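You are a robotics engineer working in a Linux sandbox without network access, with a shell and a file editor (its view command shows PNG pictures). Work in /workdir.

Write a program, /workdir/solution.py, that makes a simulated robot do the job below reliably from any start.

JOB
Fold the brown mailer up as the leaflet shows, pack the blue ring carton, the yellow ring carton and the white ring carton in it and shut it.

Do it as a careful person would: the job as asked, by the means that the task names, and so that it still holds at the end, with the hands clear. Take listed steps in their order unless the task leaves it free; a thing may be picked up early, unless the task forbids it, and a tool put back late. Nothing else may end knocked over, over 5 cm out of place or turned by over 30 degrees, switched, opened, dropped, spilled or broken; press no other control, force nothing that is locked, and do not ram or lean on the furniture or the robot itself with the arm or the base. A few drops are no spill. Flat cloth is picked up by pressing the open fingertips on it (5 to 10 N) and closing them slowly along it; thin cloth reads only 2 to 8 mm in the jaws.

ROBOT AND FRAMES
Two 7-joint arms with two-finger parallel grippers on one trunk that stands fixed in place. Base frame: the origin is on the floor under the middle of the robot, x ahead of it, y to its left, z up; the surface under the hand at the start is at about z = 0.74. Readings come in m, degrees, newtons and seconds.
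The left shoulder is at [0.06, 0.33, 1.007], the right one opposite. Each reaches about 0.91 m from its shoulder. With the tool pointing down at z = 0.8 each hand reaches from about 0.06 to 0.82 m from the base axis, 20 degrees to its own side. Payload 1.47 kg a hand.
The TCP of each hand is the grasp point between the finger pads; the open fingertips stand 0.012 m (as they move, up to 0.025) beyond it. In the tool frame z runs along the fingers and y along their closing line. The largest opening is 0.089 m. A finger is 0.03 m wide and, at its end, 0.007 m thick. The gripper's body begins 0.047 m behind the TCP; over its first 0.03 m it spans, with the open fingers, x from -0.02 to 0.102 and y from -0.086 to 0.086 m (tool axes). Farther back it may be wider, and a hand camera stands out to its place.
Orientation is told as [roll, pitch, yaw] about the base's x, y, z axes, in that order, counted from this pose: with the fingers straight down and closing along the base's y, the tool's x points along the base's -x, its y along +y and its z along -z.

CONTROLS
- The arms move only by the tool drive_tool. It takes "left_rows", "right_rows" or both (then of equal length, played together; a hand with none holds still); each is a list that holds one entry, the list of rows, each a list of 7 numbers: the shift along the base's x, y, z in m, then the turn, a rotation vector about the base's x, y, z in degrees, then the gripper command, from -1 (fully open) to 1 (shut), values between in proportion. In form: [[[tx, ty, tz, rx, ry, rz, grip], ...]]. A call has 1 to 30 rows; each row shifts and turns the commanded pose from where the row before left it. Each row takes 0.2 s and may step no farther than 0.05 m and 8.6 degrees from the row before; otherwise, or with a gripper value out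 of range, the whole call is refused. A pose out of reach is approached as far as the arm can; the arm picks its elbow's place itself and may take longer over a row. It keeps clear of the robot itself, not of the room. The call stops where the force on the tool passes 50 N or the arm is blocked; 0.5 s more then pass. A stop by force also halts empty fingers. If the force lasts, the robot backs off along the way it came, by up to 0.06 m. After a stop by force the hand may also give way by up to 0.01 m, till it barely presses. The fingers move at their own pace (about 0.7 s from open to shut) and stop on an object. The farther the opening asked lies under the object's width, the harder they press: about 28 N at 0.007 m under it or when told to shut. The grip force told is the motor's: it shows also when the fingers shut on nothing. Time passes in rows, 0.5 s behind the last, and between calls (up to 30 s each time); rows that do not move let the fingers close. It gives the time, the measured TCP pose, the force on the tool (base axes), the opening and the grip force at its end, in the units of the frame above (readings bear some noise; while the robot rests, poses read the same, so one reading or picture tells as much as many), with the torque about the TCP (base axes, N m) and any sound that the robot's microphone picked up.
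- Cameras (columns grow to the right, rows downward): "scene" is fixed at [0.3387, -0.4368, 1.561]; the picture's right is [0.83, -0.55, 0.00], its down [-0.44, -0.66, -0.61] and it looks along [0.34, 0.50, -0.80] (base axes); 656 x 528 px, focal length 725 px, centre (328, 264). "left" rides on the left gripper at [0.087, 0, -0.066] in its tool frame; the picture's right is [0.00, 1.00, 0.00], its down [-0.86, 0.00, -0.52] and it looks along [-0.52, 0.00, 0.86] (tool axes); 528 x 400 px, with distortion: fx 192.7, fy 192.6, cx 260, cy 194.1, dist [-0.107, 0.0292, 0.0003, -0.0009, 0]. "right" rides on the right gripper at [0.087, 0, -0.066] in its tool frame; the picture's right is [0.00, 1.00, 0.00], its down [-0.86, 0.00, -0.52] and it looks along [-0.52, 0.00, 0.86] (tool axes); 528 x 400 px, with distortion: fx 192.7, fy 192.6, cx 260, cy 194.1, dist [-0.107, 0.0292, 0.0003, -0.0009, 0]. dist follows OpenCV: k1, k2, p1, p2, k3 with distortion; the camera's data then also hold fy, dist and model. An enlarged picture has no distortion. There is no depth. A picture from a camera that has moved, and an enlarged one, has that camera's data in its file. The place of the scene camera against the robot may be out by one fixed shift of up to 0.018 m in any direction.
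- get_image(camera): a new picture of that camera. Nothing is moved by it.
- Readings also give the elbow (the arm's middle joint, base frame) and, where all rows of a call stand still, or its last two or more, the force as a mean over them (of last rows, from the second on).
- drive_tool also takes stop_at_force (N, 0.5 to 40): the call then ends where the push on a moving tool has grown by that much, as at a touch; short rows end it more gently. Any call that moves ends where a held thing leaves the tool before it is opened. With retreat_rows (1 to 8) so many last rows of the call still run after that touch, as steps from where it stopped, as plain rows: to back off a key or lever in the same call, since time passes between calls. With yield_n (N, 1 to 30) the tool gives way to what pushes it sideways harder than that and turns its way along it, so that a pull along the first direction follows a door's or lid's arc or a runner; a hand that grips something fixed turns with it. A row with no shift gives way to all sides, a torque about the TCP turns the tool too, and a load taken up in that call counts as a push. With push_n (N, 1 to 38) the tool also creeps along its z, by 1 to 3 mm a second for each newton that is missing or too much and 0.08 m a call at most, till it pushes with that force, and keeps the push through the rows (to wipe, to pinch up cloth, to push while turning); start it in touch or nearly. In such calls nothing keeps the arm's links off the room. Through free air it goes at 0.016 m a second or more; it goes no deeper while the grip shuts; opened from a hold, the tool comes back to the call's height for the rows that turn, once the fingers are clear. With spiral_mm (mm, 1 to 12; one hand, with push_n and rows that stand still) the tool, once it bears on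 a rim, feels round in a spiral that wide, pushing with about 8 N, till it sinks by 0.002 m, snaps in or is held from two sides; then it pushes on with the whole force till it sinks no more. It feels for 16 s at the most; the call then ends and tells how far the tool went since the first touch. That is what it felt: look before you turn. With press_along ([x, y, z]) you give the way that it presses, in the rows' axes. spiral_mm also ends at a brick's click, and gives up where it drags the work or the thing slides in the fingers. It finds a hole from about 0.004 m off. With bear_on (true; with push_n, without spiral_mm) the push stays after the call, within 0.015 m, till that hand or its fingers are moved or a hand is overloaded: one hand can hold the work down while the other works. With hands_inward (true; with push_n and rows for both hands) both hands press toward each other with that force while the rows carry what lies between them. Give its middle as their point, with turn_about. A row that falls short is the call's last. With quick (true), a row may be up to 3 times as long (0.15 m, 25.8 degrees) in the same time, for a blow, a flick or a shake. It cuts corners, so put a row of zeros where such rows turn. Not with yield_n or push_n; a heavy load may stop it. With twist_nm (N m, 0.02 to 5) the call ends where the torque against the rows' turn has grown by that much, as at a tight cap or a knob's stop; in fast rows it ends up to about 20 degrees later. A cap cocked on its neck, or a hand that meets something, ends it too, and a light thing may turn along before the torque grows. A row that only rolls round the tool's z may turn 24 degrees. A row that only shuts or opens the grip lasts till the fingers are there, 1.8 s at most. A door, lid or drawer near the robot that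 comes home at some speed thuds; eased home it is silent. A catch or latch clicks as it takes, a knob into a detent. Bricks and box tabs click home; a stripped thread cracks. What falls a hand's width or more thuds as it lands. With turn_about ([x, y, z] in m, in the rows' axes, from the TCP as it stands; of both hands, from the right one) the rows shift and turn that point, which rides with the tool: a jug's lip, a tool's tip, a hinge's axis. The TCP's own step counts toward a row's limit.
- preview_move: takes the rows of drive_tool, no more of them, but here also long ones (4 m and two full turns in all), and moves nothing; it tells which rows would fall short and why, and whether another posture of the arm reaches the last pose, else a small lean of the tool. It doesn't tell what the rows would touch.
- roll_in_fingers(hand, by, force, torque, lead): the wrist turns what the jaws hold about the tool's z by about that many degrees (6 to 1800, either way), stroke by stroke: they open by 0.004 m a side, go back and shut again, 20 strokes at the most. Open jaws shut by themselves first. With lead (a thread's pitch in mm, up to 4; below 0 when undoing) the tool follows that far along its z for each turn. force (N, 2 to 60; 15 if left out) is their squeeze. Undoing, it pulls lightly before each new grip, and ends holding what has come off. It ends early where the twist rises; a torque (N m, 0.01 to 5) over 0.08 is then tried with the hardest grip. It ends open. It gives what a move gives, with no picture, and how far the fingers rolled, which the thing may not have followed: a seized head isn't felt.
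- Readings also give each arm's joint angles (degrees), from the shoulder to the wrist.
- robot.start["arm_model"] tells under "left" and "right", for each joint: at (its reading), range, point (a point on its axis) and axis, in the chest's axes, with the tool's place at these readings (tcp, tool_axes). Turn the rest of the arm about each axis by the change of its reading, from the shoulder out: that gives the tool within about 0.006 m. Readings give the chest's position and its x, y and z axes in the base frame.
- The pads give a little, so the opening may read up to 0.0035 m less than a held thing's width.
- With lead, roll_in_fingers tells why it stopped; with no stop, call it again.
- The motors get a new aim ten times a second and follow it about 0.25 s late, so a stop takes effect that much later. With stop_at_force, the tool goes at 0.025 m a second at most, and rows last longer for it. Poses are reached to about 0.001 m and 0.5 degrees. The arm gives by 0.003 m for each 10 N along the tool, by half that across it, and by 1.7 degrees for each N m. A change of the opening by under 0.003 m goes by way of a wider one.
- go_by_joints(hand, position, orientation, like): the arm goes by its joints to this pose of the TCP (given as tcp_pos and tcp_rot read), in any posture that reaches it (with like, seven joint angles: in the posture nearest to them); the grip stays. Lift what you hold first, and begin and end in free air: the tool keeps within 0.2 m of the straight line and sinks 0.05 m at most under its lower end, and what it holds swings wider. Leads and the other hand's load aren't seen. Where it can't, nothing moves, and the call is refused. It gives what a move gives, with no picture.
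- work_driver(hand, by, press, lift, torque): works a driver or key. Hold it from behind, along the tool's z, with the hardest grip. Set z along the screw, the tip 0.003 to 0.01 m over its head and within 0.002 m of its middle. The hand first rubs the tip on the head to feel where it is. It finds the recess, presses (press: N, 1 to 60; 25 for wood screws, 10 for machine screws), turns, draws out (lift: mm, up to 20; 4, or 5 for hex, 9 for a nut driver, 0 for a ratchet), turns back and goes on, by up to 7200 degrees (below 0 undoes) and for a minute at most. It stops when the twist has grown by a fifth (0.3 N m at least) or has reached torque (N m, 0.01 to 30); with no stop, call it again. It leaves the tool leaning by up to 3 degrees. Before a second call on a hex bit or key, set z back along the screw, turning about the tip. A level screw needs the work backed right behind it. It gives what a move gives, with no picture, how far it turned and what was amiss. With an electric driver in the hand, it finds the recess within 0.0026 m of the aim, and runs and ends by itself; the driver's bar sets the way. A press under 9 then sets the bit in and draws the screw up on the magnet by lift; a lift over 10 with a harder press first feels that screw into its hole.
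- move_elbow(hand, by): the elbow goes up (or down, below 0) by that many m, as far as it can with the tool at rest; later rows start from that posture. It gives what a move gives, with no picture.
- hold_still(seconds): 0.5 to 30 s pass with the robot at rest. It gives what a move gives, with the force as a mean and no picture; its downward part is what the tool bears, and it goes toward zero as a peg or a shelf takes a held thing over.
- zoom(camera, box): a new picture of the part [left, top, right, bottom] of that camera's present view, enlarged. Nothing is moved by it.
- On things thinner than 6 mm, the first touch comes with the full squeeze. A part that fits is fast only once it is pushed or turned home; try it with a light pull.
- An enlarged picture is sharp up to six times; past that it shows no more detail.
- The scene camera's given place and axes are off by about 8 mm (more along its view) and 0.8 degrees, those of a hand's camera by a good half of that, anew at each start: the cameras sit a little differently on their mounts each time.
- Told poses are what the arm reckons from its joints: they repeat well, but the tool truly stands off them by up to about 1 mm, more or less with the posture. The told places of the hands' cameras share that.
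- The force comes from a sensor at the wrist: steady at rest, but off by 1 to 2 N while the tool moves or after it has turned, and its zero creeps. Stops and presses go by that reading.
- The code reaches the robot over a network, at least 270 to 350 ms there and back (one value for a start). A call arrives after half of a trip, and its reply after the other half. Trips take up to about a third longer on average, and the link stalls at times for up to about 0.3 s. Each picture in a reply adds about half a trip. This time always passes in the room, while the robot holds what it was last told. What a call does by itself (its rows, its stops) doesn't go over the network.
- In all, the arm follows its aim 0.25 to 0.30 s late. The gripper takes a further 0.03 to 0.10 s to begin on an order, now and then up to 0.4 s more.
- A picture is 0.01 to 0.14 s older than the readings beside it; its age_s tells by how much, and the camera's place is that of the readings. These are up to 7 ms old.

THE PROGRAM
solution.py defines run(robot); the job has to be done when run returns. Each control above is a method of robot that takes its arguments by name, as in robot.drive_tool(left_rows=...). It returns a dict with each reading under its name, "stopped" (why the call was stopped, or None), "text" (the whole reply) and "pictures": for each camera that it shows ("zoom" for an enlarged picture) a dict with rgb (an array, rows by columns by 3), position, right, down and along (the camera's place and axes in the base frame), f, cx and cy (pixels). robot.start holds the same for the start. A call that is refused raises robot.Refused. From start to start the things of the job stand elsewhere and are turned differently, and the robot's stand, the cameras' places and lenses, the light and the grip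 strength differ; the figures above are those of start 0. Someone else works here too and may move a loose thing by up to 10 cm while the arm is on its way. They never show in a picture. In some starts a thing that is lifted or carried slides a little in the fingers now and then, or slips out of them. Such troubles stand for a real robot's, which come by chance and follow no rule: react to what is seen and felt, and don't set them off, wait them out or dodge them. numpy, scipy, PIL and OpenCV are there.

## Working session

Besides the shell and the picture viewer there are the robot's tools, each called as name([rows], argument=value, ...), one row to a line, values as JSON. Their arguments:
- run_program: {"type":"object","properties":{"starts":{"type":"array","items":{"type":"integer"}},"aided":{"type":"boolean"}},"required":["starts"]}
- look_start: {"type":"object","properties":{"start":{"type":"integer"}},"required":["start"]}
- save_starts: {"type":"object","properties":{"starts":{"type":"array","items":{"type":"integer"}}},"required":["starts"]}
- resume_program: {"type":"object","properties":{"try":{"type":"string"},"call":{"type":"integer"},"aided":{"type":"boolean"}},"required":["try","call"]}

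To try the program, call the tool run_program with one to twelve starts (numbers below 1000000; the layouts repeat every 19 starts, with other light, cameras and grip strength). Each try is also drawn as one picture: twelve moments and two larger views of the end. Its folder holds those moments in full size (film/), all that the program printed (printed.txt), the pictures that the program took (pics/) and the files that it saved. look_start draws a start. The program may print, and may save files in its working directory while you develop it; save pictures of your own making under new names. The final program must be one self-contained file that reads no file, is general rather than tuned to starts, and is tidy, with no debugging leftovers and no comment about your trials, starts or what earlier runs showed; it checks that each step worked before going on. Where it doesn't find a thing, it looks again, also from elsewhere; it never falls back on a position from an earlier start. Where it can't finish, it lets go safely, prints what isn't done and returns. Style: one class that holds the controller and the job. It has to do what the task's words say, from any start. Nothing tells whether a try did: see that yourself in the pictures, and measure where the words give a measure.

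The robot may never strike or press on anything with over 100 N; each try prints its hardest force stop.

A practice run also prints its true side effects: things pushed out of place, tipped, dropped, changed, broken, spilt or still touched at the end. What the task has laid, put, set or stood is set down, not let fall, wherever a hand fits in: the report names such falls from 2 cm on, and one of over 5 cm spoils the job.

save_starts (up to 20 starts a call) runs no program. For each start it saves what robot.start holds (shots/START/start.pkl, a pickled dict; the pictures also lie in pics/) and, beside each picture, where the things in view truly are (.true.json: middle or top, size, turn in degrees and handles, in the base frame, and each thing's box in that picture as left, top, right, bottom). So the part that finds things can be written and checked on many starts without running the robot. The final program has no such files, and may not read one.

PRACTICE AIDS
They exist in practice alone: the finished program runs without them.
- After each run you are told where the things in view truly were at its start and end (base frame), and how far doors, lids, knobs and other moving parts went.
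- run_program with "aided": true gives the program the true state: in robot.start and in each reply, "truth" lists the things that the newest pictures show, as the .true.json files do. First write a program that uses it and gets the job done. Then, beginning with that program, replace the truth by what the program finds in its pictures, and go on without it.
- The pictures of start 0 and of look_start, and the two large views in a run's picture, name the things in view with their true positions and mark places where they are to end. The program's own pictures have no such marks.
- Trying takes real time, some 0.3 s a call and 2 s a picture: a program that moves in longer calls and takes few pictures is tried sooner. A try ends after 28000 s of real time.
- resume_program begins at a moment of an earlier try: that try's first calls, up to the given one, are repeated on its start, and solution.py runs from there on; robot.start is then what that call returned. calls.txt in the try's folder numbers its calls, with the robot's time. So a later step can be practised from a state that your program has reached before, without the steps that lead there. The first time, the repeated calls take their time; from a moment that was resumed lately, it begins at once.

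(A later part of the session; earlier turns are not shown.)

View /workdir/view/f215.png

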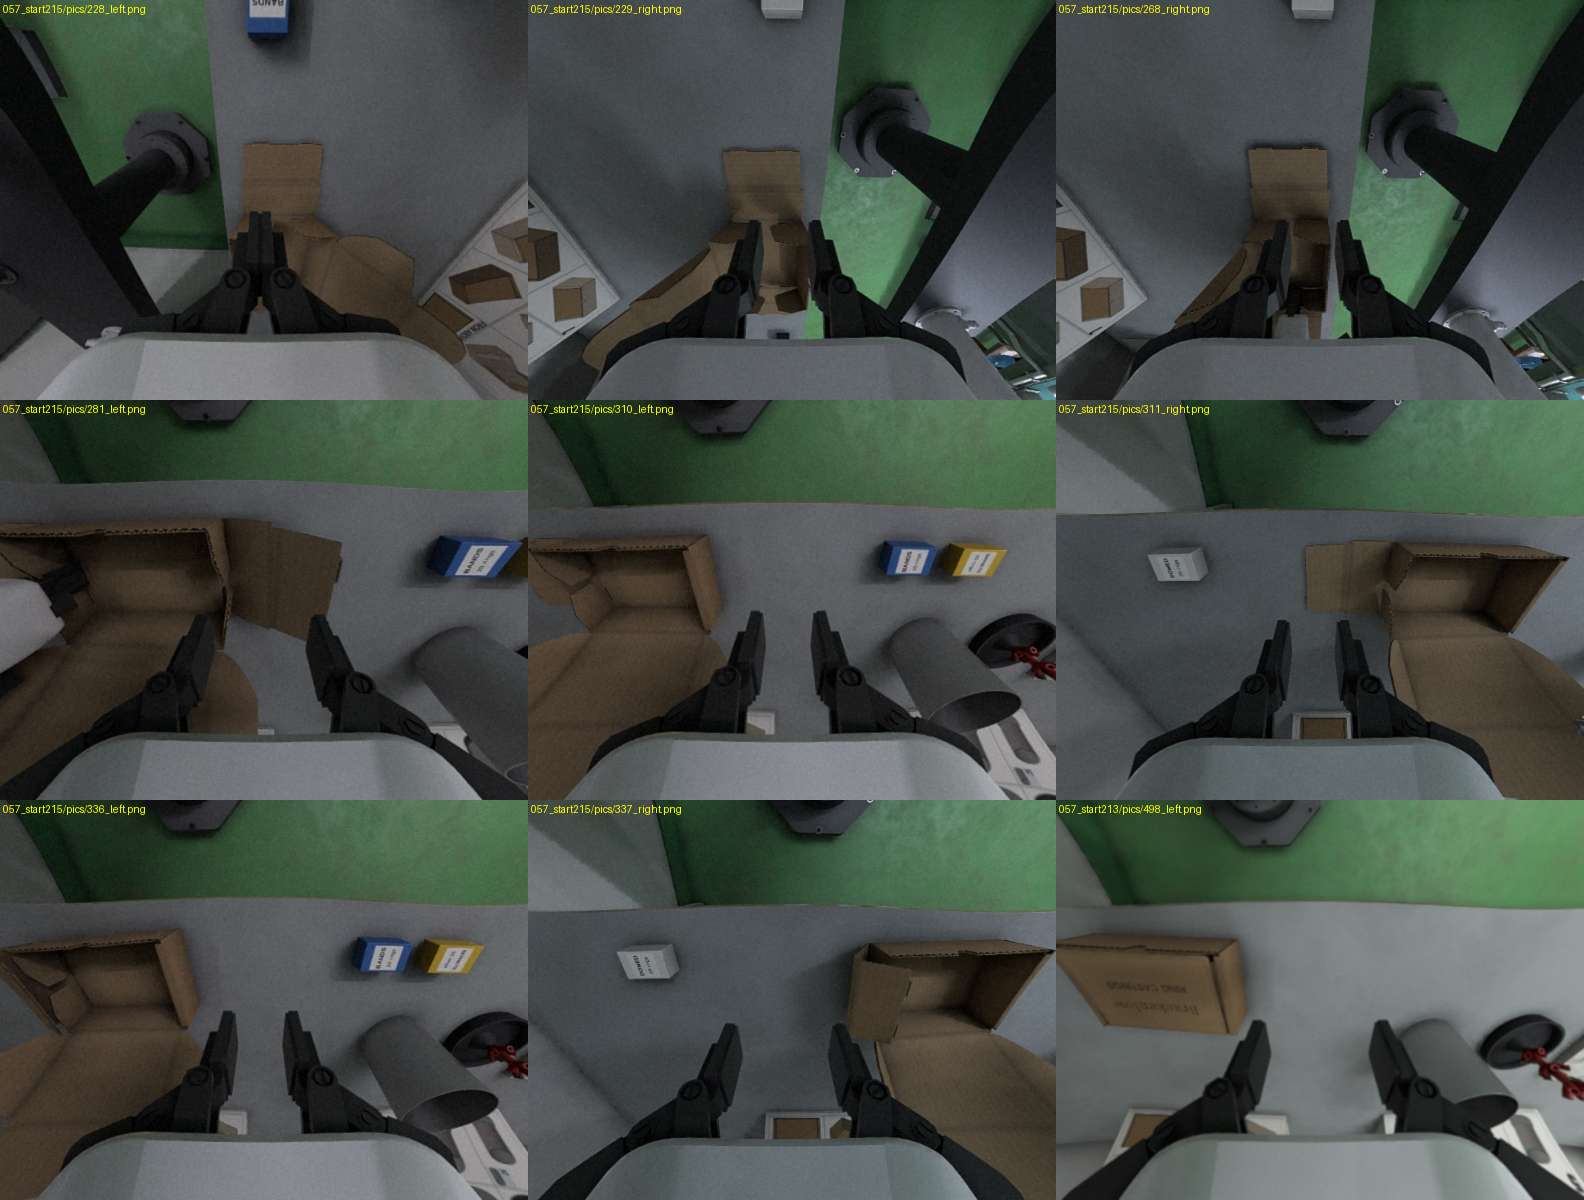

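```bash
cd /workdir/dev; cat mk.sh fin.sh m_real.py res.py p/dbg.py p/tail.py; cat p/move.py
```

```text
#!/bin/bash
# dev build: stdin = class Dev(Dbg)
cd /workdir/dev/p; (cat head.py job.py move.py see.py carry.py fold.py lid.py dbg.py; cat) > /workdir/solution.py
#!/bin/bash
cd /workdir/dev/p; cat head.py job.py move.py see.py carry.py fold.py lid.py tail.py > ${1:-/workdir/solution.py}
class Dev(Dbg):
    CHEAT=False
"""res.py RUN START WORDS [LASTWORDS] -> builds dev solution that resumes there"""
import sys,subprocess
from numpy import array
import numpy as np
run,n,words=sys.argv[1:4]; last=sys.argv[4] if len(sys.argv)>4 else 'press the lid'
for l in open(f'/workdir/runs/{run}_start{n}/states.txt'):
    w,call,st=eval(l)
    if words in w: break
else: sys.exit('no such step')
words={'shut the lid':'tuck the flap in'}.get(words,words)
extra=sys.stdin.read() if not sys.stdin.isatty() else ''
src=f'''class Dev(Dbg):
    CHEAT=False
    def main(s):
        s.restore({st!r}); s.work()
    def steps(s):
        S=Packer.steps(s); i=next(i for i,x in enumerate(S) if {words!r} in x[0]); j=next(i for i,x in enumerate(S) if {last!r} in x[0]); return S[i:j+1]
{extra}'''
subprocess.run(['/workdir/dev/mk.sh'],input=src.encode()); print(w,'call',call)

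import sys,pickle,traceback,time
SH={'front wall':'F','back wall':'B','lid':'lid','tuck flap':'tuck'}; KEY={'front wall':('front',0),'back wall':('back',0),'lid':('lid',0),'tuck flap':('flap',0)}
for sd,sg in (('left',-1),('right',1)):
    for a,b_,c in (('front ear','fe','front ear'),('back ear','be','back ear'),('outer wall','o','outer'),('wall top','t','top'),('inner wall','i','inner'),('lid wing','w','wing')):
        SH[sd+' '+a]=sd[0].upper()+b_; KEY[sd+' '+a]=(c,sg)
fm=lambda v,d=0:'('+' '.join(f'{x:.{d}f}' for x in v)+')'
class Dbg(Packer):
    CHEAT=False
    def __init__(s,real):
        s.log=open('log.txt','w'); s.fake=type(real).__name__=='Sim'; s.shown={}; s.T={}; s.n=0; s.nl=0; s.heard=''; rec=open('rec.txt','w')
        def note(r):
            t=r.get('truth') or []
            s.T.update({x['name']:x for x in (t['things'] if isinstance(t,dict) else t)})
            if r.get('heard'): s.heard+=f" [{r['heard']}]"
            if r.get('stopped'): s.heard+=f" <{r['stopped'][8:90]}>"
            if 'left_tcp_pos' in r: print(repr([[list(map(float,r[h+x])) for x in ('_tcp_pos','_tcp_rot','_joint angles')] for h in HANDS]),file=rec,flush=True)
            return r
        class W:
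            Refused=real.Refused; start=real.start
            def __getattr__(w,n):
                def f(**k):
                    r=getattr(real,n)(**k); s.n+=1; return note(r)
                return f
        note(real.start)
        if 'left_tcp_pos' not in real.start: W.start=W().hold_still(seconds=0.5)
        if not all(h in W.start.get('pictures',{}) for h in HANDS): W.start={**W.start,'pictures':{h:{'rgb':np.full((9,9,3),99,np.uint8)} for h in HANDS}}
        Packer.__init__(s,W()); s.real=real
    def true_place(s,name='brown mailer'):
        m=s.T.get(name); return m and np.array([m['centre'][0]*1000,m['centre'][1]*1000,wrap(m['yaw']+90)])
    def true_folds(s): return {v:s.T['brown mailer '+k]['now'] for k,v in KEY.items() if 'brown mailer '+k in s.T}
    def out(s,*a): print(*a,file=s.log,flush=True)
    def say(s,tag,hs=HANDS):
        pl=np.zeros(3) if s.place is None else s.place; M=rotation([0,0,1],pl[2]-90); o=np.r_[pl[:2],s.table]
        t=f"{s.n} {tag} t{s.reading['time_s']:.0f} "
        for h in HANDS:
            if h in hs or np.linalg.norm(s.force(h))>8: t+=h[0].upper()+fm((s.measured(h)[:3]-o)@M)+'f'+fm(s.force(h)@M)+(f"w{s.opening(h):.1f} " if 1<s.opening(h)<88 else ' ')
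        m=s.T.get('brown mailer')
        if m:
            u='M'+fm((np.array(m['centre'])*1000-o)@M)+f"{wrap(s.true_place()[2]-pl[2]):.0f}/{m['tilt']:.0f} "
            if u!=s.shown.get('M'): t+=u; s.shown['M']=u
        for k,v in SH.items():
            if 'brown mailer '+k in s.T:
                a=s.T['brown mailer '+k]['now']
                if abs(a-s.shown.get(v,0))>0.9: t+=f'{v}={a:.0f} '; s.shown[v]=a
        for c in CARTON_SEATS:
            m=s.T.get(c+' ring carton')
            if m:
                u=np.r_[np.array(m['centre'])*1000,m['yaw']+90,m['tilt']]
                if abs(u-s.shown.get(c,0)).max()>2.5: t+=c[0]+fm(u)+' '; s.shown[c]=u
        if s.fake and s.real.notes: t+=' !'+' '.join(f'{k}={v:.0f}' for k,v in s.real.notes.items()); s.real.notes={}
        s.out(t.replace('-0 ','0 ').replace('-0)','0)')+s.heard); s.heard=''
    def where(s):
        f=sys._getframe(2); n=[]
        while f and f.f_code.co_name not in ('attempt','main'):
            if f.f_code.co_name!='move': n.append((f.f_code.co_name,f.f_lineno-f.f_code.co_firstlineno))
            f=f.f_back
        small=('shift','grip','pinch','press','travel','overbend','let_go','inspect','set_down','lookouts')
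        i=next((i for i,x in enumerate(n) if x[0] not in small),len(n)-1)
        return (f'{n[i][0]}+{n[i][1]}'+(':'+n[i-1][0] if i else '')) if n else 'main'
    def move(s,ways,*a,**k):
        try: return Packer.move(s,ways,*a,**k)
        finally: s.say(s.where(),ways)
    def state(s):
        r=lambda v:None if v is None else np.round(v,3).tolist()
        return dict(aim={h:r(v) for h,v in s.aim.items()},camera_error={h:r(v) for h,v in s.camera_error.items()},cast={h:r(v) for h,v in s.cast.items()},table=s.table,edge=r(s.edge),work_y=r(s.work_y),place=r(s.place),folds=s.folds,firm=s.firm,cartons={c:(r(v.place),v.size) for c,v in s.cartons.items()},side=s.side,unsure=s.unsure)
    def restore(s,d):
        s.__dict__.update(d); s.place=np.array(s.place); s.aim={h:np.array(v) for h,v in s.aim.items()}; s.camera_error={h:np.array(v) for h,v in s.camera_error.items()}
        s.cartons={c:SimpleNamespace(place=np.array(p),size=z) for c,(p,z) in s.cartons.items()}
    def attempt(s,words,*a):
        print(repr((words,s.n,s.state())),file=open('states.txt','a')); s.out('==',words,s.n); return Packer.attempt(s,words,*a)
    def let_go_safely(s):
        s.out('TROUBLE',str(sys.exc_info()[1])[:200])
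        if not s.fake: s.robot.get_image(camera='scene')
        Packer.let_go_safely(s)
    def look(s,hands=HANDS):
        if s.fake: return [None]
        P={h:s.robot.get_image(camera=h)['pictures'][h] for h in hands}
        pickle.dump(dict(pics={h:{**p,'rgb':cv2.imencode('.png',p['rgb'])[1]} for h,p in P.items()},state=s.state(),reading={k:v for k,v in s.reading.items() if k.endswith(('_pos','_rot','width'))},T=s.T,where=s.where()),open(f'look{s.n:03d}.pkl','wb'))
        return [s.view_of(h,p) for h,p in P.items()]
    def fit_mailer(s,views,place,calibrate=()):
        if s.fake: return s.true_place()+s.noise(),1
        p,q=Packer.fit_mailer(s,views,place,calibrate); t=s.true_place()
        s.out('  fit',fm(p,1),f'q{q:.2f}','' if t is None else 'err'+fm(wrap(p-t),1),*(fm(s.camera_error[h],1) for h in calibrate))
        if s.CHEAT and not calibrate and (q<0.7 or (abs(wrap(p-t))>(3,3,2)).any()): s.out('  CHEAT place'); return t,1
        return p,q
    def noise(s): return 0
    def seen_fold(s,views,name,*A,**K):
        t=s.true_folds().get(name)
        if s.fake: return t
        a=Packer.seen_fold(s,views,name,*A,**K); s.out('  fold',name,a,'true',t)
        return t if s.CHEAT and t is not None else a
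    def seen_carton(s,views,c):
        t=s.true_place(c+' ring carton'); tr=SimpleNamespace(place=t,size=CARTON_LIES[0])
        if s.fake: return tr
        f=Packer.seen_carton(s,views,c); e=None if t is None or not f else np.r_[(f.place-t)[:2],wrap((f.place-t)[2],180)]
        s.out('  carton',c,f and f'{fm(f.place)} {f.size} {f.score:.2f}','' if e is None else 'err'+fm(e,1))
        if s.CHEAT and t is not None and (not f or abs(e).max()>8 or f.size!=tr.size): s.out('  CHEAT carton'); return tr
        return f
    def table_edge(s,v):
        e=s.real.edge*1000 if s.fake else Packer.table_edge(s,v); s.out('  edge',e); return e
    def search_mailer(s,*a): return s.true_place() if s.fake else Packer.search_mailer(s,*a)
    def main(s): s.work()
def run(robot):
    s=Dev(robot)
    try: s.main()
    except Exception as e: s.out('EXC',[(f.name,f.lineno) for f in traceback.extract_tb(e.__traceback__)[1:]],repr(e)[:300])
    s.say('END'); s.out('FOLDS',{SH[k]:round(s.T['brown mailer '+k]['now']) for k in SH if 'brown mailer '+k in s.T})
    return s


def run(robot):
    Packer(robot).work()

    # ---- Moving ----

    def measured(self, hand):
        axes = Rotation.from_euler("xyz", self.reading[hand + "_tcp_rot"], degrees=True).as_matrix() @ DOWN
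        tip = 1000 * np.array(self.reading[hand + "_tcp_pos"]) + axes[:, 2] * tip_length(self.aim[hand][6])
        return pose_from(tip, axes, self.aim[hand])

    def force(self, hand):
        return np.array(self.reading[hand + "_contact_force"])

    def opening(self, hand):
        return 1000 * self.reading[hand + "_gripper_width"]

    def holds(self, hand):
        return self.opening(hand) > self.aim[hand][6] + 2

    def settle(self, hands=HANDS):
        """Count further moves from where the hands really are."""
        self.aim.update({hand: self.measured(hand) for hand in hands})

    def tracks(self, ways, step):
        """Cut the hands' ways into short pieces that keep pace with each other."""
        ways = {hand: np.atleast_2d(way) for hand, way in ways.items()}
        tracks = {hand: [self.aim[hand]] for hand in ways}
        for leg in range(max(map(len, ways.values()))):
            ends = {hand: way[min(leg, len(way) - 1)] for hand, way in ways.items()}
            changes = [ends[hand] - tracks[hand][-1] for hand in ways]
            count = max(max(np.linalg.norm(change[:3]) / step, np.linalg.norm(change[3:6]) / 7.5) for change in changes)
            for hand, end in ends.items():
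                poses = np.linspace(tracks[hand][-1], end, int(max(count - 1e-6, 0)) + 2)[1:]
                tracks[hand] += [np.r_[pose[:6], end[6]] for pose in poses]
        return tracks

    def move(self, ways, step=35, rest=0, **options):
        """Take the hands through their poses, by at most step a row; tells whether a touch that was asked for ended it."""
        tracks = {hand: track + track[-1:] * rest for hand, track in self.tracks(ways, step).items()}
        for first in range(0, max(map(len, tracks.values())) - 1, 30):
            part = {hand: track[first:first + 31] for hand, track in tracks.items()}
            rows = {hand + "_rows": [list(map(row_between, poses, poses[1:]))] for hand, poses in part.items()}
            self.reading = self.robot.drive_tool(**rows, **options)
            self.aim.update({hand: poses[-1] for hand, poses in part.items()})
            self.clicks += str(self.reading.get("heard")).count("click")
            stopped = self.reading["stopped"] or next((key for key in self.reading if "out of reach" in key), None)
            if stopped:
                row = first + int((re.findall(r"row (\d+)", stopped) or [1])[0])
                self.aim.update({hand: track[min(row, len(track) - 1)] for hand, track in tracks.items()})
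                self.settle(ways)
                if "as was asked" in stopped:
                    return True
                if "left the tool" not in stopped or self.load:
                    raise RuntimeError(stopped)
                return self.move({hand: track[row:] for hand, track in tracks.items()}, 1.2 * step, **options)
        return False

    def shift(self, hand, by, **options):
        return self.move({hand: self.aim[hand] + np.r_[by, 0, 0, 0, 0]}, **options)

    def grip(self, hand, opening, rest=0):
        self.move({hand: np.r_[self.aim[hand][:6], opening]}, rest=rest)

    def pinch(self, hand, what):
        self.grip(hand, 0, rest=1)
        if self.opening(hand) < 1.2:
            raise RuntimeError(f"the fingers missed the {what}")

    def press(self, hand, gap, push=22):
        """Go down by gap and on until the hand pushes straight down with this force."""
        zero, touch = self.force(hand), above(self.aim[hand], -gap)
        give = np.r_[polar(-0.15, bearing(hand, touch)), -1 / 2.3, 0, 0, 0, 0]
        self.move({hand: [touch, touch + push * give]}, step=4, rest=2)
        for _ in range(2):
            error = self.force(hand) - zero - [0, 0, push]
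            if abs(error).max() > 2.5:
                self.shift(hand, np.clip(error / 2.5, -4, 4), step=3, rest=2)

    def hold_height(self, hand, z):
        """Make up for the give of the arm until the fingertips are at z, or push as hard as the card bears."""
        for _ in range(5):
            missing = z - self.measured(hand)[2]
            rise = max(missing, min(0, self.force(hand)[2] - 38) / 2)
            if not -1 < rise < 0.4:
                self.shift(hand, (0, 0, rise), step=4, rest=2)

    def let_go(self, *hands):
        """Ease off, open the fingers and lift the hands clear."""
        self.move({hand: above(self.measured(hand), 1) for hand in hands}, step=5)
        widths = {hand: self.opening(hand) + 20 if self.holds(hand) else self.aim[hand][6] for hand in hands}
        opened = {hand: np.r_[self.aim[hand][:6], np.clip(width, 30, OPEN)] for hand, width in widths.items()}
        self.move(opened)
        height = FREE_HEIGHT if self.lid_lowered() else 85
        self.move({hand: at_least(pose, self.table + height) for hand, pose in opened.items()})

    def home(self, hand, yaw):
        """A free spot beside the mailer, from which the hand's camera sees it and where the hand can turn round."""
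        sign = SIGNS[hand]
        y = sign * (200 + max(sign * self.place[1], sign * self.work_y))
        pose = np.r_[max(self.place[0] - 30, 340), y, self.table + FREE_HEIGHT, yaw, 0, 0, self.aim[hand][6]]
        pose[3] += sign * max(0, 8 - spin(hand, pose))
        return pose

    def swing(self, hand, yaw):
        """Turn the hand round where it is, by the joints, into the posture with the elbow up."""
        goal = np.r_[self.aim[hand][:3], yaw, 0, 0, self.aim[hand][6]]
        posture = [-SIGNS[hand] * bearing(hand, goal), 0, 0, 130, 0, 50, float(np.clip(spin(hand, goal) - 180, -170, 170))]
        self.reading = self.robot.go_by_joints(
            hand=hand, position=(tcp_of(goal) / 1000).tolist(), orientation=[0, 0, float(wrap(yaw))], like=posture)
        self.aim[hand] = goal
        if self.reading["stopped"]:
            self.settle()
            raise RuntimeError(self.reading["stopped"])

    def travel(self, goals, height=FREE_HEIGHT):
        """Go to the goals by way of this height, and feel for obstacles on the way down."""
        level = self.table + height
        turning = [hand for hand, goal in goals.items() if abs(goal[3] - self.aim[hand][3]) > 60]
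        if turning:
            self.move({hand: [at_least(self.aim[hand], level), self.home(hand, self.aim[hand][3])] for hand in turning})
        for hand in turning:
            self.swing(hand, self.home(hand, goals[hand][3])[3])
        self.move({hand: [at_least(self.aim[hand], level), at_least(goal, level)] for hand, goal in goals.items()})
        if any(goal[2] < level for goal in goals.values()) and self.move(goals, step=5, stop_at_force=8):
            raise RuntimeError("something is in the way of the hand")

    # ---- Poses in the mailer's axes, mirrored for work on its left side ----

    @property
    def worker(self):
        return HANDS[self.side > 0]

    @property
    def holder(self):
        return HANDS[self.side < 0]

    def along(self, vector):
        return rotation([0, 0, 1], self.place[2] - 90) @ (np.asarray(vector, float) * [self.side, 1, 1])

    def pose(self, point, yaw=0, lean=(0, 0), opening=0, at=(0, 0, 0)):
        """The pose that brings the spot at (tool axes, from the fingertips) to a point of the mailer."""
        pose = np.r_[self.place[:2], self.table, self.side * yaw + self.place[2], self.along([*lean, 0])[:2], opening]
        pose[:3] += self.along(point) - tool_axes(pose) @ (np.array(at) * [1, self.side, 1])
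        return pose

    def offset(self, pose, vector):
        return pose + np.r_[self.along(vector), 0, 0, 0, 0]

    def turned(self, pose, pivot, axis, degrees):
        """A pose swung about a line of the mailer."""
        turn, pivot = rotation(self.along(axis), self.side * degrees), self.pose(pivot)[:3]
        return pose_from(pivot + turn @ (pose[:3] - pivot), turn @ tool_axes(pose), pose)
```

```bash
cd /workdir/dev; cat p/see.py; sed -n 1,140p p/head.py
```

```text
    # ---- Seeing ----

    def view_of(self, hand, picture):
        """The view in a hand's picture, with both grippers masked out."""
        view = make_view(picture, self.cast[hand])
        view.hand, view.error = hand, self.camera_error[hand]
        pose = self.measured(hand)
        palm = project(view, tcp_of(pose) + tool_axes(pose) @ (27, 0, -44))
        view.hidden[max(int(palm[1]), 0):] = True
        other = self.measured(HANDS[hand == "left"])
        for low, high in hand_boxes(other[6]):
            points = other[:3] + np.array(list(itertools.product(*np.linspace(low, high, 5).T))) @ tool_axes(other).T
            points = points[(points - view.position) @ view.axes[:, 2] > 20]
            if len(points):
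                view.hidden |= cv2.fillConvexPoly(np.uint8(view.hidden), cv2.convexHull(np.int32(project(view, points))), 1) > 0
        view.brown[view.hidden] = 0
        return view

    def look(self, hands=HANDS):
        return [self.view_of(hand, self.robot.get_image(camera=hand)["pictures"][hand]) for hand in hands]

    def lookouts(self, hands=HANDS):
        """Views from where the hands are, then from further spots high over the table."""
        yield self.look(hands)
        for x, apart, yaw in ((430, 170, 10), (480, 330, 30), (600, 250, 180)):
            high = {hand: np.r_[min(pose[0], 560), pose[1], self.table + 250, pose[3:]] for hand, pose in self.aim.items()}
            aside = {"left": max(high["left"][1], 220), "right": min(high["right"][1], -120)}
            self.move({hand: [pose, np.r_[pose[0], aside[hand], pose[2:]]] for hand, pose in high.items()})
            for hand, sign in SIGNS.items():
                self.swing(hand, sign * 180)
                self.move({hand: np.r_[x, 50 + sign * apart, self.table + 250, self.aim[hand][3:]]})
                self.swing(hand, sign * yaw)
            yield self.look()

    def top_view(self, view, xs, ys, height=0):
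        """The colours of a level grid above the table; NaN where the camera can't see it."""
        pixels = project(view, np.stack(np.broadcast_arrays(xs[:, None], ys, self.table + height), -1))
        return np.where(sample(view.hidden, pixels, 1)[..., None] > 0, np.nan, sample(view.rgb, pixels, np.nan))

    def table_edge(self, views):
        """The x at which the coloured floor gives way to the grey table, if that is in view."""
        xs, ys = np.arange(150.0, 650), np.arange(-300.0, 500, 5)
        votes = 0
        for view in views:
            tint = np.log(self.top_view(view, xs, ys)).std(2)
            votes = votes + np.nan_to_num(np.clip(tint[:-6], 0.04, 0.14) - np.clip(tint[6:], 0.04, 0.14)).sum(1)
        return xs[3 + votes.argmax()] if votes.max() > 1 else None

    def search_mailer(self, views, middle, spans):
        """The place at which the mailer's panels lie most fully on brown."""
        points = np.vstack([points for points, _ in folded(self.folds, dots).values()])

        def score(places):
            return sum(sample(view.brown, project(view, placed(points, places, self.table))).mean(1) for view in views)

        return search(score, middle, spans, (22, 22, 10))[0]

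    def fit_mailer(self, views, place, calibrate=()):
        """Fit the outlines of the mailer's firm panels to the views, and with them the named hands' cameras.

        Gives the place and the share of the outlines that fits.
        """
        shape = folded(self.folds)
        values = np.r_[place, np.zeros(6 * len(calibrate))]
        doubt = np.tile((0.2, 0.2, 0.2, 2, 2, 2), len(calibrate))

        def misfits(values):
            for hand, error in zip(calibrate, values[3:].reshape(-1, 6)):
                self.camera_error[hand][:] = error
            return np.concatenate([(project(view, placed(points, values[:3], self.table)) * normals).sum(1) - borders
                                   for view, (points, normals, borders, _) in zip(views, matches)])

        for reach in (14, 10, 6, 4, 3):
            matches = [match_edges(view, shape, self.firm, values[:3], self.table, reach) for view in views]
            if sum(len(match[0]) for match in matches) < 25:
                return place, 0
            values = least_squares(lambda v: np.r_[misfits(v), v[3:] * doubt], values, loss="cauchy", f_scale=reach / 4).x
        return np.r_[values[:2], wrap(values[2])], (abs(misfits(values)) < 2).sum() / sum(match[3] for match in matches)

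    def locate(self):
        """Find the mailer anew, at or near its last place; gives the views that show it."""
        for views in self.lookouts():
            place, share = self.fit_mailer(views, self.place)
            if share < 0.8:
                shifts = itertools.product((0, -80, 80), (0, -80, 80), (0,))
                guesses = [place, *(self.search_mailer(views, self.place + shift, (45, 45, 40)) for shift in shifts)]
                place, share = max((self.fit_mailer(views, guess) for guess in guesses), key=lambda fit: fit[1])
            if share >= 0.6:
                self.place = place
                return views
        raise RuntimeError("the mailer is not to be seen as it should be")

    def inspect(self):
        """Stand back with both hands and look at the mailer."""
        self.travel({hand: self.home(hand, pose[3] if abs(pose[3]) > 150 else 0) for hand, pose in self.aim.items()}, height=85)
        self.settle()
        return self.locate()

    def seen_fold(self, views, name, folds, place, step=5):
        """The angle of one of the folds at which a mailer at this place covers the brown in the views best."""
        def agreement(angle):
            outlines = [placed(outline, place, self.table) for outline, _ in folded({**folds, name: angle}).values()]
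            return sum((view.brown * silhouette(view, outlines)).sum() for view in views) - abs(angle - folds[name])

        return max(range(-30, 121, step), key=agreement)

    def confirm(self, expected):
        """Look whether the creases are bent as expected, each given as (usual angle, least angle)."""
        self.folds.update({name: usual for name, (usual, _) in expected.items()})
        views = self.inspect()
        for name in expected:
            self.folds[name] = self.seen_fold(views, name, self.folds, self.place)
        for name, (_, least) in expected.items():
            if self.folds[name] < least:
                raise RuntimeError(f"the {name[0]} stands at only {self.folds[name]} degrees")

    def carton_spots(self, view, colour):
        """Middles of carton-sized patches of this colour on the table."""
        xs, ys = self.edge + np.arange(0.0, 460, 3), np.arange(-620.0, 680, 3)
        top = np.nan_to_num(self.top_view(view, xs, ys, 20), nan=0.9)
        ground = cv2.medianBlur(np.clip(100 * top[..., 1], 1, 255).astype(np.uint8), 51) / 100
        mask = cv2.morphologyEx(np.uint8(tone(top, colour, ground) > 0.5), cv2.MORPH_CLOSE, np.ones((17, 17), np.uint8))
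        _, _, stats, middles = cv2.connectedComponentsWithStats(mask)
        spots = [(xs[0], ys[0]) + 3 * middle[::-1] for middle, stat in zip(middles, stats) if stat[4] > 80 and max(stat[2:4]) < 50]
        labels = self.carton_spots(view, "blue") + self.carton_spots(view, "yellow") if colour == "white" else []
        return [spot for spot in spots if all(np.linalg.norm(spot - label) > 35 for label in labels)]

    def fit_carton(self, view, colour, spot):
        """The carton that shows best near this spot: its place, its size as it lies, and how clearly it shows."""
        ring = np.array([(*spot + polar(65, angle), self.table) for angle in range(0, 360, 10)])
        ground = np.percentile(sample(view.rgb[..., 1], project(view, ring), 0.5), 65)
        tones = np.maximum(tone(view.rgb, colour, ground), tone(view.rgb, "white", ground))
        tones, fits = cv2.morphologyEx(tones, cv2.MORPH_CLOSE, np.ones((7, 7), np.uint8)), []
        sides = 0.2 if colour == "white" else 1
        likeliest = self.cartons[colour].size if colour in self.cartons.keys() - self.unsure else CARTON_LIES[0]
        doubt = 0.07 if colour in self.unsure else 0.3
        for size in CARTON_LIES:
            place, score = search(lambda places: carton_score(view, tones, sides, size, places, self.table),
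                                  (*spot, 0), (18, 18, 90), (3, 3, 7.5))
            fits.append(SimpleNamespace(place=place, size=size, score=score - doubt * (size != likeliest)))
        return max(fits, key=lambda fit: fit.score)

    def seen_carton(self, views, colour):
        """The likeliest carton of this colour in the views, if any."""
        known = [self.cartons[colour].place[:2]] if colour in self.cartons else []
        fits = [self.fit_carton(view, colour, spot) for view in views for spot in self.carton_spots(view, colour) + known]
        return max((fit for fit in fits if fit.score > 0.45), default=None,
                   key=lambda fit: fit.score - np.linalg.norm(fit.place[:2] - [*known, self.place[:2]][0]) / 2000)

    def find_carton(self, colour, lookouts):
        for views in lookouts:
            carton = self.seen_carton(views, colour)
            if carton:
                self.cartons[colour] = carton
                return carton
        raise RuntimeError(f"the {colour} carton is not to be seen")

    def survey(self):
        """Find the table's edge, the blank and the cartons, and learn from the blank how the cameras sit."""
        for far in self.lookouts():
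            self.edge = self.table_edge(far)
            if self.edge:
                guess = self.search_mailer(far, (self.edge + 200, 0, 0), (200, 350, 180))
                self.place, share = self.fit_mailer(far, guess, calibrate=HANDS)
                if share > 0.7:
                    break
        else:
            raise RuntimeError("no flat blank is to be seen on the table")
        middle, near = placed((0, 50, FREE_HEIGHT + 20), self.place, self.table), []
        for yaw in (210, 30):
            for hand, sign in SIGNS.items():
                self.swing(hand, sign * yaw)
            self.move({hand: np.r_[middle + (-20, sign * 150, 0), sign * yaw, 0, 0, 0] for hand, sign in SIGNS.items()}, rest=1)
            near += self.look()
        self.place, share = self.fit_mailer(far + near, self.place, calibrate=HANDS)
        if share < 0.85:
            raise RuntimeError("the views of the blank don't agree")
        self.edge = self.table_edge(far + near)
        ys = [self.find_carton(colour, itertools.chain([far + near], self.lookouts())).place[1] for colour in CARTON_SEATS]
        self.work_y = np.clip((min(ys) + max(ys)) / 2, 0, 90)
"""Fold a mailer from its blank, pack three ring cartons in it and shut it.

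Lengths are in mm, angles in degrees.
A place is (x, y, turn) on the table. The mailer's own axes start at the middle of its base:
X to the right, Y toward the lid, Z up; at turn 0 the lid points away from the robot.
A pose of a hand is (x, y, z of the fingertips, yaw, lean toward x, lean toward y, opening).
"""
import itertools
import re
from types import SimpleNamespace

import cv2
import numpy as np
from scipy.ndimage import map_coordinates
from scipy.optimize import least_squares
from scipy.spatial.transform import Rotation

HANDS = ("left", "right")
SIGNS = {"left": 1, "right": -1}
SHOULDERS = {"left": (60, 330), "right": (60, -330)}
DOWN = np.diag([-1.0, 1, -1])
OPEN = 89.0
CARD = 3.0
FREE_HEIGHT = 155
TRIES = 6
CARTON_LIES = ((38, 60, 28), (28, 60, 38), (38, 28, 60))
CARTON_SEATS = {"blue": (-48, 20), "yellow": (48, 20), "white": (0, -16)}
BOXED = {("front", 0): 88, ("back", 0): 88, ("lid", 0): -15,
         **dict.fromkeys(itertools.product(("front ear", "back ear"), (-1, 1)), 90)}
NOTCH_PAIRS = np.array([((152.7, 72), (-152.7, -72)), ((152.7, -72), (-152.7, 72)),
                        ((152.7, -74.5), (-86.5, 234)), ((86.5, 234), (-152.7, -74.5))])


def both_sides(half):
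    return half + [(-x, y) for x, y in reversed(half)]


def die_line():
    """For each (panel, side): its parent, how far out its crease lies, which way it extends, and its outline."""
    base, front, back, lid = ("base", 0), ("front", 0), ("back", 0), ("lid", 0)
    panels = {
        base: (None, 0, (0, 1), both_sides([(95.8, -57.4), (95.8, 57.4)])),
        front: (base, 57.4, (0, -1), both_sides([(4, -102.5), (10.5, -112.2), (93.7, -112.2), (93.7, -57.4)])),
        back: (base, 57.4, (0, 1), both_sides([(93.7, 57.4), (93.7, 112.7)])),
        lid: (back, 112.7, (0, 1), both_sides([(85, 112.7), (85, 224.2)])),
        ("flap", 0): (lid, 224.2, (0, 1), both_sides([(80, 224.2), (80, 254), (77, 264), (70, 271), (60, 273.5)])),
    }
    ear = np.array([(92.6, 60.2), (142, 60.2), (146.2, 64.3), (146.2, 95), (121, 108.8), (92.6, 110.5)])
    wing = np.array([(84.4, 115.8), (91.5, 116.3), (107, 128), (126, 154.5), (130.8, 164), (130.8, 202.5), (84.4, 218)])
    outer = np.array([(95.8, -58.9), (151.5, -58.9), (151.5, 58.9), (95.8, 58.9)])
    top = np.array([(150.8, -55), (157.6, -55), (157.6, 55), (150.8, 55)])
    inner = np.array(both_sides([(55, 157.6), (52, 211), (41, 211), (41, 213.7), (19, 213.7), (19, 211)]))[:, ::-1]
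    for side in (-1, 1):
        panels["front ear", side] = (front, 92.6, (side, 0), ear * (side, -1))
        panels["back ear", side] = (back, 92.6, (side, 0), ear * (side, 1))
        panels["wing", side] = (lid, 84.4, (side, 0), wing * (side, 1))
        panels["outer", side] = (base, 95.8, (side, 0), outer * (side, 1))
        panels["top", side] = (("outer", side), 150.8, (side, 0), top * (side, 1))
        panels["inner", side] = (("top", side), 157.6, (side, 0), inner * (side, 1))
    return panels


PANELS = die_line()


def side_wall(side):
    return [(name, side) for name in ("outer", "top", "inner")]


def wrap(degrees, period=360):
    return (degrees + period / 2) % period - period / 2


def polar(radius, degrees):
    return radius * np.array([np.cos(np.radians(degrees)), np.sin(np.radians(degrees))])


def rotation(axis, degrees):
    return Rotation.from_rotvec(np.radians(degrees) * np.asarray(axis, float)).as_matrix()


def placed(points, places, table):
    """Base-frame positions of a thing's own points, for one place or an array of places."""
    points, places = np.asarray(points, float), np.asarray(places, float)
    x, y, turn = (places[..., i].reshape(places.shape[:-1] + (1,) * (points.ndim - 1)) for i in range(3))
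    sin, cos = np.sin(np.radians(turn)), np.cos(np.radians(turn))
    right, ahead, up = np.moveaxis(points, -1, 0)
    return np.stack(np.broadcast_arrays(x + sin * right + cos * ahead, y - cos * right + sin * ahead, table + up), -1)


def beads(outline, spacing=7):
    """Points strung along a closed outline, its corners among them."""
    sides = zip(np.asarray(outline, float), np.roll(outline, -1, 0))
    return np.vstack([np.linspace(a, b, int(np.linalg.norm(b - a) / spacing) + 1, endpoint=False) for a, b in sides])


def dots(outline, spacing=20):
    """Points spread evenly inside an outline."""
    ticks = np.arange(-290.0, 291, spacing)
    inside = [dot for dot in itertools.product(ticks, ticks) if cv2.pointPolygonTest(np.float32(outline), dot, False) > 0]
    return np.reshape(inside, (-1, 2))


def folded(folds, points_of=beads):
    """Points and normal of each panel of a mailer whose creases are bent by these angles."""
    frames, shape = {None: (np.eye(3), np.array([0, 0, CARD / 2]))}, {}
    for name, (parent, distance, (x, y), outline) in PANELS.items():
        (axes, origin), crease = frames[parent], distance * np.array([x, y, 0])
        bent = axes @ rotation([y, -x, 0], folds.get(name, 0))
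        frames[name] = bent, origin + (axes - bent) @ crease
        shape[name] = points_of(outline) @ bent[:, :2].T + frames[name][1], bent[:, 2]
    return shape


def search(score, middle, spans, steps, rounds=3):
    """The best place on a grid that is refined round by round, and its score."""
    spans, steps = np.array(spans, float), np.array(steps, float)
    for _ in range(rounds):
        ticks = (np.arange(-(span // step), span // step + 1) * step for span, step in zip(spans, steps))
        grid = middle + np.array(list(itertools.product(*ticks)))
        scores = np.concatenate([score(part) for part in np.array_split(grid, len(grid) // 1000 + 1)])
        middle, spans, steps = grid[scores.argmax()], 1.4 * steps, steps / 3
    return middle, scores.max()


def grey_pixels(rgb, spread):
    red, green, blue = np.moveaxis(rgb, -1, 0)
    return rgb[(abs(np.log(red / blue)) < 1.5 * spread) & (abs(np.log(green ** 2 / red / blue)) < spread) & (green > 35)]


def colour_cast(picture):
    """A camera's tint, from a picture that shows much of the grey table."""
    grey = grey_pixels(cv2.blur(picture["rgb"] + 2.0, (3, 3)), 0.25)
    return np.median(grey / grey[:, 1:2], axis=0)


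def make_view(picture, cast):
    """A hand camera's picture, balanced so that the table is 1 in each colour, with maps of where it shows brown card."""
    rgb = cv2.GaussianBlur(np.float32((picture["rgb"] + 2.0) / cast), (0, 0), 0.7)
    rgb /= np.median(grey_pixels(rgb, 0.17)[:, 1])
```

```bash
cd /workdir/dev; ls ../runs | tail -45 | tr '\n' ' '; echo; d=$(ls -d ../runs/05[0-5]_start* | tail -30); for r in $d; do [ -f $r/states.txt ] && grep -l "right side wall" $r/states.txt; done | tail -3; r=$(for r in $d; do [ -f $r/states.txt ] && grep -l "right side wall" $r/states.txt; done | tail -1); grep "roll the right side wall" $r; sed -n '/== raise and roll the left/,/== pack the blue/p' $(dirname $r)/log.txt | cut -c1-150
```

```text
052_start105 052_start106 052_start107 052_start108 052_start109 052_start110 052_start111 052_start112 052_start113 052_start114 052_start115 052_start122 053_start112 054_start109 055_start125 055_start128 055_start131 055_start133 055_start134 055_start135 055_start136 055_start137 055_start138 055_start139 055_start140 055_start142 056_start200 056_start201 056_start202 056_start203 056_start204 056_start205 056_start206 056_start207 056_start208 056_start209 056_start210 056_start217 057_start211 057_start212 057_start213 057_start214 057_start215 057_start216 057_start218 
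../runs/055_start139/states.txt
../runs/055_start140/states.txt
../runs/055_start142/states.txt
('raise and roll the right side wall', 243, {'aim': {'left': [436.857, 206.686, 895.628, -0.2, 0.099, -0.2, 30.0], 'right': [436.986, -200.5, 894.228, 0.0, -0.2, -0.0, 30.0]}, 'camera_error': {'left': [0.123, 0.07, 6.33, -0.049, -0.476, -0.079], 'right': [2.689, -0.662, 2.243, -0.306, 0.532, 0.098]}, 'cast': {'left': [0.997, 1.0, 0.952], 'right': [0.965, 1.0, 0.977]}, 'table': 740.0, 'edge': 381.0, 'work_y': 0.0, 'place': [470.863, 7.094, 1.474], 'folds': {('back', 0): 88, ('lid', 0): -15, ('front', 0): 88, ('back ear', 1): 90, ('front ear', 1): 90, ('back ear', -1): 90, ('front ear', -1): 90, ('top', -1): 90, ('outer', -1): 90, ('inner', -1): 90}, 'firm': [('outer', 1), ('top', 1), ('inner', 1), ('outer', -1), ('top', -1), ('inner', -1), ('base', 0)], 'cartons': {'blue': ([445.567, 380.368, -90.833], (38, 60, 28)), 'yellow': ([444.0, 472.0, -90.0], (38, 60, 28)), 'white': ([427.053, -410.671, 55.0], (38, 60, 28))}, 'side': -1, 'unsure': set()})
== raise and roll the left side wall 170
171 hold_front_wall+1:travel t405 R(55 -66 75)f(0 0 0)w50.1 M(1 1 1)-0/0 B=67 
172 hold_front_wall+1:travel t408 R(55 -66 25)f(0 0 0)w50.1 
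173 hold_front_wall+2 t409 R(55 -58 25)f(0 0 0)w2.7 M(1 0 2)-0/0 F=89 
174 hold_front_wall+3:pinch t411 R(55 -57 25)f(0 0 0)w2.7 
175 hold_front_wall+4:shift t412 R(55 -57 24)f(1 -1 5)w2.7 M(1 0 1)-0/0 
176 lift_side_wall+5:travel t413 L(-201 -24 155)f(0 0 0) 
178 lift_side_wall+5:travel t422 L(-265 -4 70)f(0 -1 0)w60.0 M(1 1 2)-0/0 
179 lift_side_wall+5:travel t425 L(-265 -3 5)f(0 0 0)w60.0 M(1 1 1)-0/0 
180 lift_side_wall+6 t428 R(58 -57 29)f(0 0 0)w2.7 M(1 0 13)-0/7 Ro=7 
181 lift_side_wall+7 t429 L(-250 -3 8)f(-4 1 0)w59.7 M(3 0 13)-0/7 Lo=1 
182 lift_side_wall+8 t433 L(-140 -4 84)f(-1 0 0)w60.0 R(54 -56 24)f(1 -1 6)w2.7 M(0 1 1)-0/0 Lfe=89 Lbe=87 Lo=84 Lt=7 Li=6 Ro=1 
183 make_first_side_wall+5 t436 L(-251 -3 120)f(0 0 0)w60.0 Lfe=85 Lo=39 Lt=1 Li=1 
184 square_walls+3:travel t438 L(-98 6 120)f(0 0 0)w30.0 M(0 1 2)-0/0 Lbe=81 
185 square_walls+3:travel t442 L(-98 6 30)f(0 0 0)w30.0 M(0 1 1)-0/0 
186 square_walls+4 t444 L(-93 6 30)f(-1 0 0)w3.3 Lfe=90 Lbe=90 
187 square_walls+5:pinch t450 L(-93 6 30)f(-1 0 0)w3.3 
188 square_walls+6:shift t452 L(-91 4 18)f(-3 -4 20)w3.3 F=91 B=78 Lfe=92 Lbe=92 
189 hold_height+6:shift t454 L(-91 4 9)f(-3 -4 20)w3.3 M(1 1 1)-1/0 F=92 B=87 
190 hold_height+6:shift t456 L(-91 4 6)f(-3 -5 20)w3.3 B=91 
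191 square_walls+8:grip t458 L(-91 4 5)f(-2 -4 19)w3.3 R(54 -57 22)f(0 0 0)w30.0 Lo=36 
192 square_walls+9:travel t460 L(-91 4 5)f(-3 -5 19)w3.3 R(11 -2 70)f(0 0 0)w8.1 
193 square_walls+9:travel t463 L(-91 4 5)f(-2 -4 18)w3.3 R(11 -2 7)f(0 0 0)w8.1 Lo=35 
194 square_walls+10:press t466 L(-91 4 5)f(-1 -2 16)w3.3 R(10 1 4)f(1 -3 26)w8.7 B=92 
195 square_walls+10:press t468 L(-91 4 5)f(-2 -3 17)w3.3 R(10 1 5)f(0 -1 25) 
196 hold_height+6:shift t469 L(-91 4 5)f(-1 -3 16)w3.3 R(10 1 5)f(0 -2 25) Lo=34 
197 hold_height+6:shift t471 L(-91 5 5)f(1 -2 13)w3.3 R(10 1 5)f(0 -2 25) 
198 hold_height+6:shift t472 L(-91 5 5)f(1 -1 12)w3.3 R(10 1 5)f(0 -2 25) 
199 hold_height+6:shift t474 L(-91 5 5)f(1 2 9)w3.3 R(10 1 5)f(0 -2 25) Lbe=91 
200 hold_height+6:shift t475 L(-91 4 5)f(1 2 7)w3.3 R(10 1 5)f(0 -2 25) Lo=33 
201 square_walls+13 t476 L(-92 5 5)f(0 3 0)w3.3 R(10 1 5)f(1 -2 26) Lfe=90 Lbe=90 Lo=30 
202 hold_height+6:shift t478 L(-92 4 6)f(1 3 0)w3.3 R(10 1 5)f(0 -2 26) F=91 B=91 
203 hold_height+6:shift t480 L(-91 4 7)f(0 2 0)w3.3 R(10 1 5)f(0 -2 26) F=90 B=90 
205 square_walls+15:let_go t483 R(10 1 6)f(1 0 2)w7.5 M(1 2 2)-0/0  <in row 4 (right hand): the held thing left the tool; the commanded pose is now th
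205 square_walls+15:let_go t483 R(10 1 6)f(1 0 2)w7.5 
206 square_walls+15:let_go t484 R(10 0 6)f(-1 0 3)w29.7 M(2 2 2)-0/0 F=89 B=89 lid=-16 
207 square_walls+15:let_go t486 R(10 0 85)f(0 0 0)w29.7 
208 check_back_wall+2:travel t488 R(204 -37 154)f(0 0 0)w29.7 
  fit (468.3 5.1 1.9) q0.98 err(-0.7 2.1 -0.1)
  fold ('back', 0) 88 true 88.7
210 square_walls+17:travel t490 R(203 -37 154)f(0 0 0)w29.7 
212 square_walls+17:travel t500 R(98 2 80)f(1 0 0)w29.7 
213 square_walls+17:travel t503 R(97 2 18)f(0 0 0)w29.7 
214 square_walls+18 t504 R(92 2 18)f(0 0 0)w9.6 Rfe=90 Rbe=90 
215 square_walls+19:press t507 R(93 2 3)f(2 -4 19)w9.6 
216 square_walls+19:press t509 R(93 2 3)f(1 -1 19)w9.3 
217 square_walls+19:press t510 R(93 2 3)f(1 -2 21)w9.3 
218 square_walls+20:pinch t512 R(94 2 3)f(3 -1 21)w3.3 M(1 2 2)-0/0 Rfe=91 Rbe=91 
219 make_first_side_wall+7:grip t513 L(-92 4 8)f(0 0 0)w9.9 R(94 2 3)f(3 -1 21)w3.3 Lfe=86 Lbe=86 Lo=29 
220 make_first_side_wall+8:travel t515 L(-131 -3 111)f(0 0 0)w60.0 R(94 2 3)f(4 -1 21)w3.3 
  fold ('front', 0) 90 true 89.3
222 make_first_side_wall+11:travel t518 L(-258 -4 111)f(0 0 0)w60.0 R(94 2 3)f(4 -1 21)w3.3 Lfe=84 
223 make_first_side_wall+11:travel t523 L(-259 -4 14)f(0 0 0)w60.0 R(94 2 3)f(3 -1 21)w3.3 
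224 make_first_side_wall+12 t527 L(-141 -4 85)f(-1 0 0)w60.0 R(94 2 3)f(3 -1 21)w3.3 Lfe=89 Lbe=89 Lo=85 Lt=4 Li=3 
225 roll_side_wall+3 t530 L(-83 -3 56)f(-1 1 2)w60.3 R(94 2 3)f(3 -1 21)w3.3 M(1 2 1)-0/0 Lfe=90 Lbe=90 Lo=90 Lt=72 Li=12 
226 roll_side_wall+4 t535 L(-88 -4 18)f(4 1 7)w19.2 R(93 2 3)f(3 -1 21)w3.3 Lo=89 Lt=84 Li=82 
227 roll_side_wall+5:grip t537 L(-92 -3 18)f(-2 -1 10)w9.3 R(93 2 3)f(2 -1 21)w3.3 Lo=90 Lt=71 Li=109 
228 seat_side_wall+4:grip t538 L(-93 -4 14)f(0 0 0)w12.3 R(93 2 3)f(2 -1 21)w3.3 M(1 2 2)-0/0 Lt=76 Li=103 
229 seat_side_wall+6 t541 L(-93 26 25)f(0 -3 2)w9.9 R(93 3 3)f(1 1 20)w3.3 M(0 5 1)-2/0 Lt=85 Li=96  [click, click]
230 seat_side_wall+7:press t543 L(-92 27 14)f(1 1 19)w9.9 R(93 3 3)f(1 1 20)w3.3 Lt=87 Li=93 
231 seat_side_wall+7:press t545 L(-92 27 13)f(-2 -3 26)w9.9 R(93 3 3)f(1 1 19)w3.3 Lt=91 Li=90 
232 seat_side_wall+8 t547 L(-93 26 22)f(3 -1 -4)w9.9 R(92 3 3)f(1 0 20)w3.3 M(0 4 4)-1/2 Ro=2 
233 seat_side_wall+11:grip t549 R(91 3 3)f(-3 2 18)w12.0 M(-2 5 4)-1/2 Rfe=87 Rbe=87 
234 seat_side_wall+12:press t551 L(-94 27 13)f(-4 0 26)w9.6 R(91 3 2)f(-3 3 17)w12.9 M(-2 5 1)-1/0 Ro=0 
235 seat_side_wall+12:press t553 L(-94 27 13)f(-2 1 26)w9.9 R(91 3 2)f(-3 3 17)w12.9 
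236 seat_side_wall+12:press t554 L(-94 27 13)f(-1 0 27)w9.9 R(91 3 2)f(-3 3 17)w12.9 
237 seat_side_wall+13 t558 L(-93 -3 25)f(0 0 0)w29.7 R(91 3 2)f(-2 2 18)w12.3 
238 seat_side_wall+14:let_go t559 L(-95 -4 27)f(0 0 0)w29.7 R(93 3 3)f(1 -1 2)w12.0 M(-1 5 1)-1/0 Rfe=85 Rbe=85 
239 seat_side_wall+14:let_go t561 L(-95 -4 26)f(0 0 0)w29.7 R(92 3 3)f(0 0 0)w30.0 Rfe=84 Rbe=81 
240 seat_side_wall+14:let_go t563 L(-94 -4 86)f(0 0 0)w29.7 R(91 4 84)f(0 0 0)w30.0 
241 confirm+3:inspect t565 L(-203 -23 156)f(0 0 0)w29.7 R(204 -37 154)f(0 0 0)w30.0 
  fit (470.9 7.1 1.5) q0.98 err(-1.1 1.1 0.5)
  fold ('outer', -1) 90 true 89.5
  fold ('inner', -1) 90 true 88.7
== click the left wall's tabs home 243
== raise and roll the right side wall 243
244 hold_side_wall+1:travel t568 L(-96 -3 81)f(0 0 0)w35.7 M(1 1 1)-0/0 
245 hold_side_wall+1:travel t571 L(-96 -3 27)f(0 0 0)w35.7 
246 hold_side_wall+2 t573 L(-91 -3 26)f(0 0 0)w9.6 M(2 1 2)-0/0 
247 hold_side_wall+5:shift t574 L(-91 -3 25)f(0 0 0)w9.6 
248 lift_side_wall+5:travel t576 R(264 -3 70)f(0 0 0)w60.0 
249 lift_side_wall+5:travel t580 R(264 -2 4)f(0 0 0)w60.0 
250 lift_side_wall+6 t582 L(-95 -3 28)f(0 0 0)w9.6 M(1 1 15)-0/7 
251 lift_side_wall+7 t584 R(250 -3 8)f(5 0 0)w59.1 M(-3 2 12)1/6 Ro=3 Rt=2 Ri=1 
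252 lift_side_wall+8 t587 L(-92 -3 26)f(-1 0 0)w9.6 R(139 -3 83)f(1 0 0)w60.0 M(2 1 4)1/1 Rfe=89 Rbe=89 Ro=86 Rt=6 Ri=6 
253 roll_side_wall+3 t590 R(82 -2 56)f(1 0 2)w60.9 M(2 1 1)1/0 Rfe=90 Rbe=90 Ro=90 Rt=72 Ri=12 
254 roll_side_wall+4 t595 R(90 -2 16)f(2 -1 8)w20.4 M(1 1 1)1/0 Ro=89 Rt=86 Ri=78 
255 roll_side_wall+5:grip t597 R(90 -2 17)f(2 -2 9)w20.4 
256 roll_side_wall+8 t599 R(94 -2 17)f(4 0 3)w9.3 M(0 1 1)1/0 Ro=90 Rt=73 Ri=107 
257 seat_side_wall+4:grip t601 R(93 -3 15)f(3 0 0)w12.9 M(1 1 2)-0/0 Rt=77 Ri=102 
258 seat_side_wall+6 t604 R(92 26 23)f(3 -4 3)w11.7 M(-2 11 1)5/0 Rt=82 Ri=98  [click, click]
259 seat_side_wall+7:press t606 R(92 27 14)f(5 -3 21)w10.8 M(-1 8 2)4/0 Rt=88 Ri=93 
260 seat_side_wall+7:press t608 R(92 27 14)f(5 -4 25)w11.1 Rt=89 Ri=91 
261 seat_side_wall+8 t609 R(93 26 21)f(3 -2 -2)w11.1 M(1 8 5)4/2 
262 seat_side_wall+11:grip t611 L(-92 -4 25)f(-2 1 0)w12.9 M(1 9 6)4/2 Lt=89 
263 seat_side_wall+12:press t613 R(92 28 14)f(5 -3 24)w11.1 M(-1 9 2)4/0 
264 seat_side_wall+12:press t615 R(92 28 14)f(5 -1 26)w11.1 
265 seat_side_wall+12:press t616 R(92 28 14)f(3 -1 28)w11.7 Rt=90 Ri=90 
266 seat_side_wall+13 t620 R(92 -3 24)f(0 0 0)w30.0 M(2 7 1)3/0 Rt=89 
267 seat_side_wall+14:let_go t620 L(-91 -4 26)f(0 0 0)w12.3 R(90 -2 25)f(0 0 0)w30.0 
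268 seat_side_wall+14:let_go t622 L(-91 -4 27)f(0 0 0)w30.3 R(90 -2 25)f(0 0 0)w30.0 
269 seat_side_wall+14:let_go t623 L(-90 -4 86)f(0 0 0)w30.3 R(91 -3 85)f(0 0 0)w30.0 
270 confirm+3:inspect t625 L(-200 -25 155)f(0 0 0)w30.3 R(206 -35 154)f(0 0 -1)w30.0 
  fit (477.0 5.6 4.1) q1.00 err(-1.0 0.6 0.1)
  fold ('outer', 1) 90 true 89.5
  fold ('inner', 1) 90 true 89.9
== click the right wall's tabs home 272
== pack the blue carton 272
```

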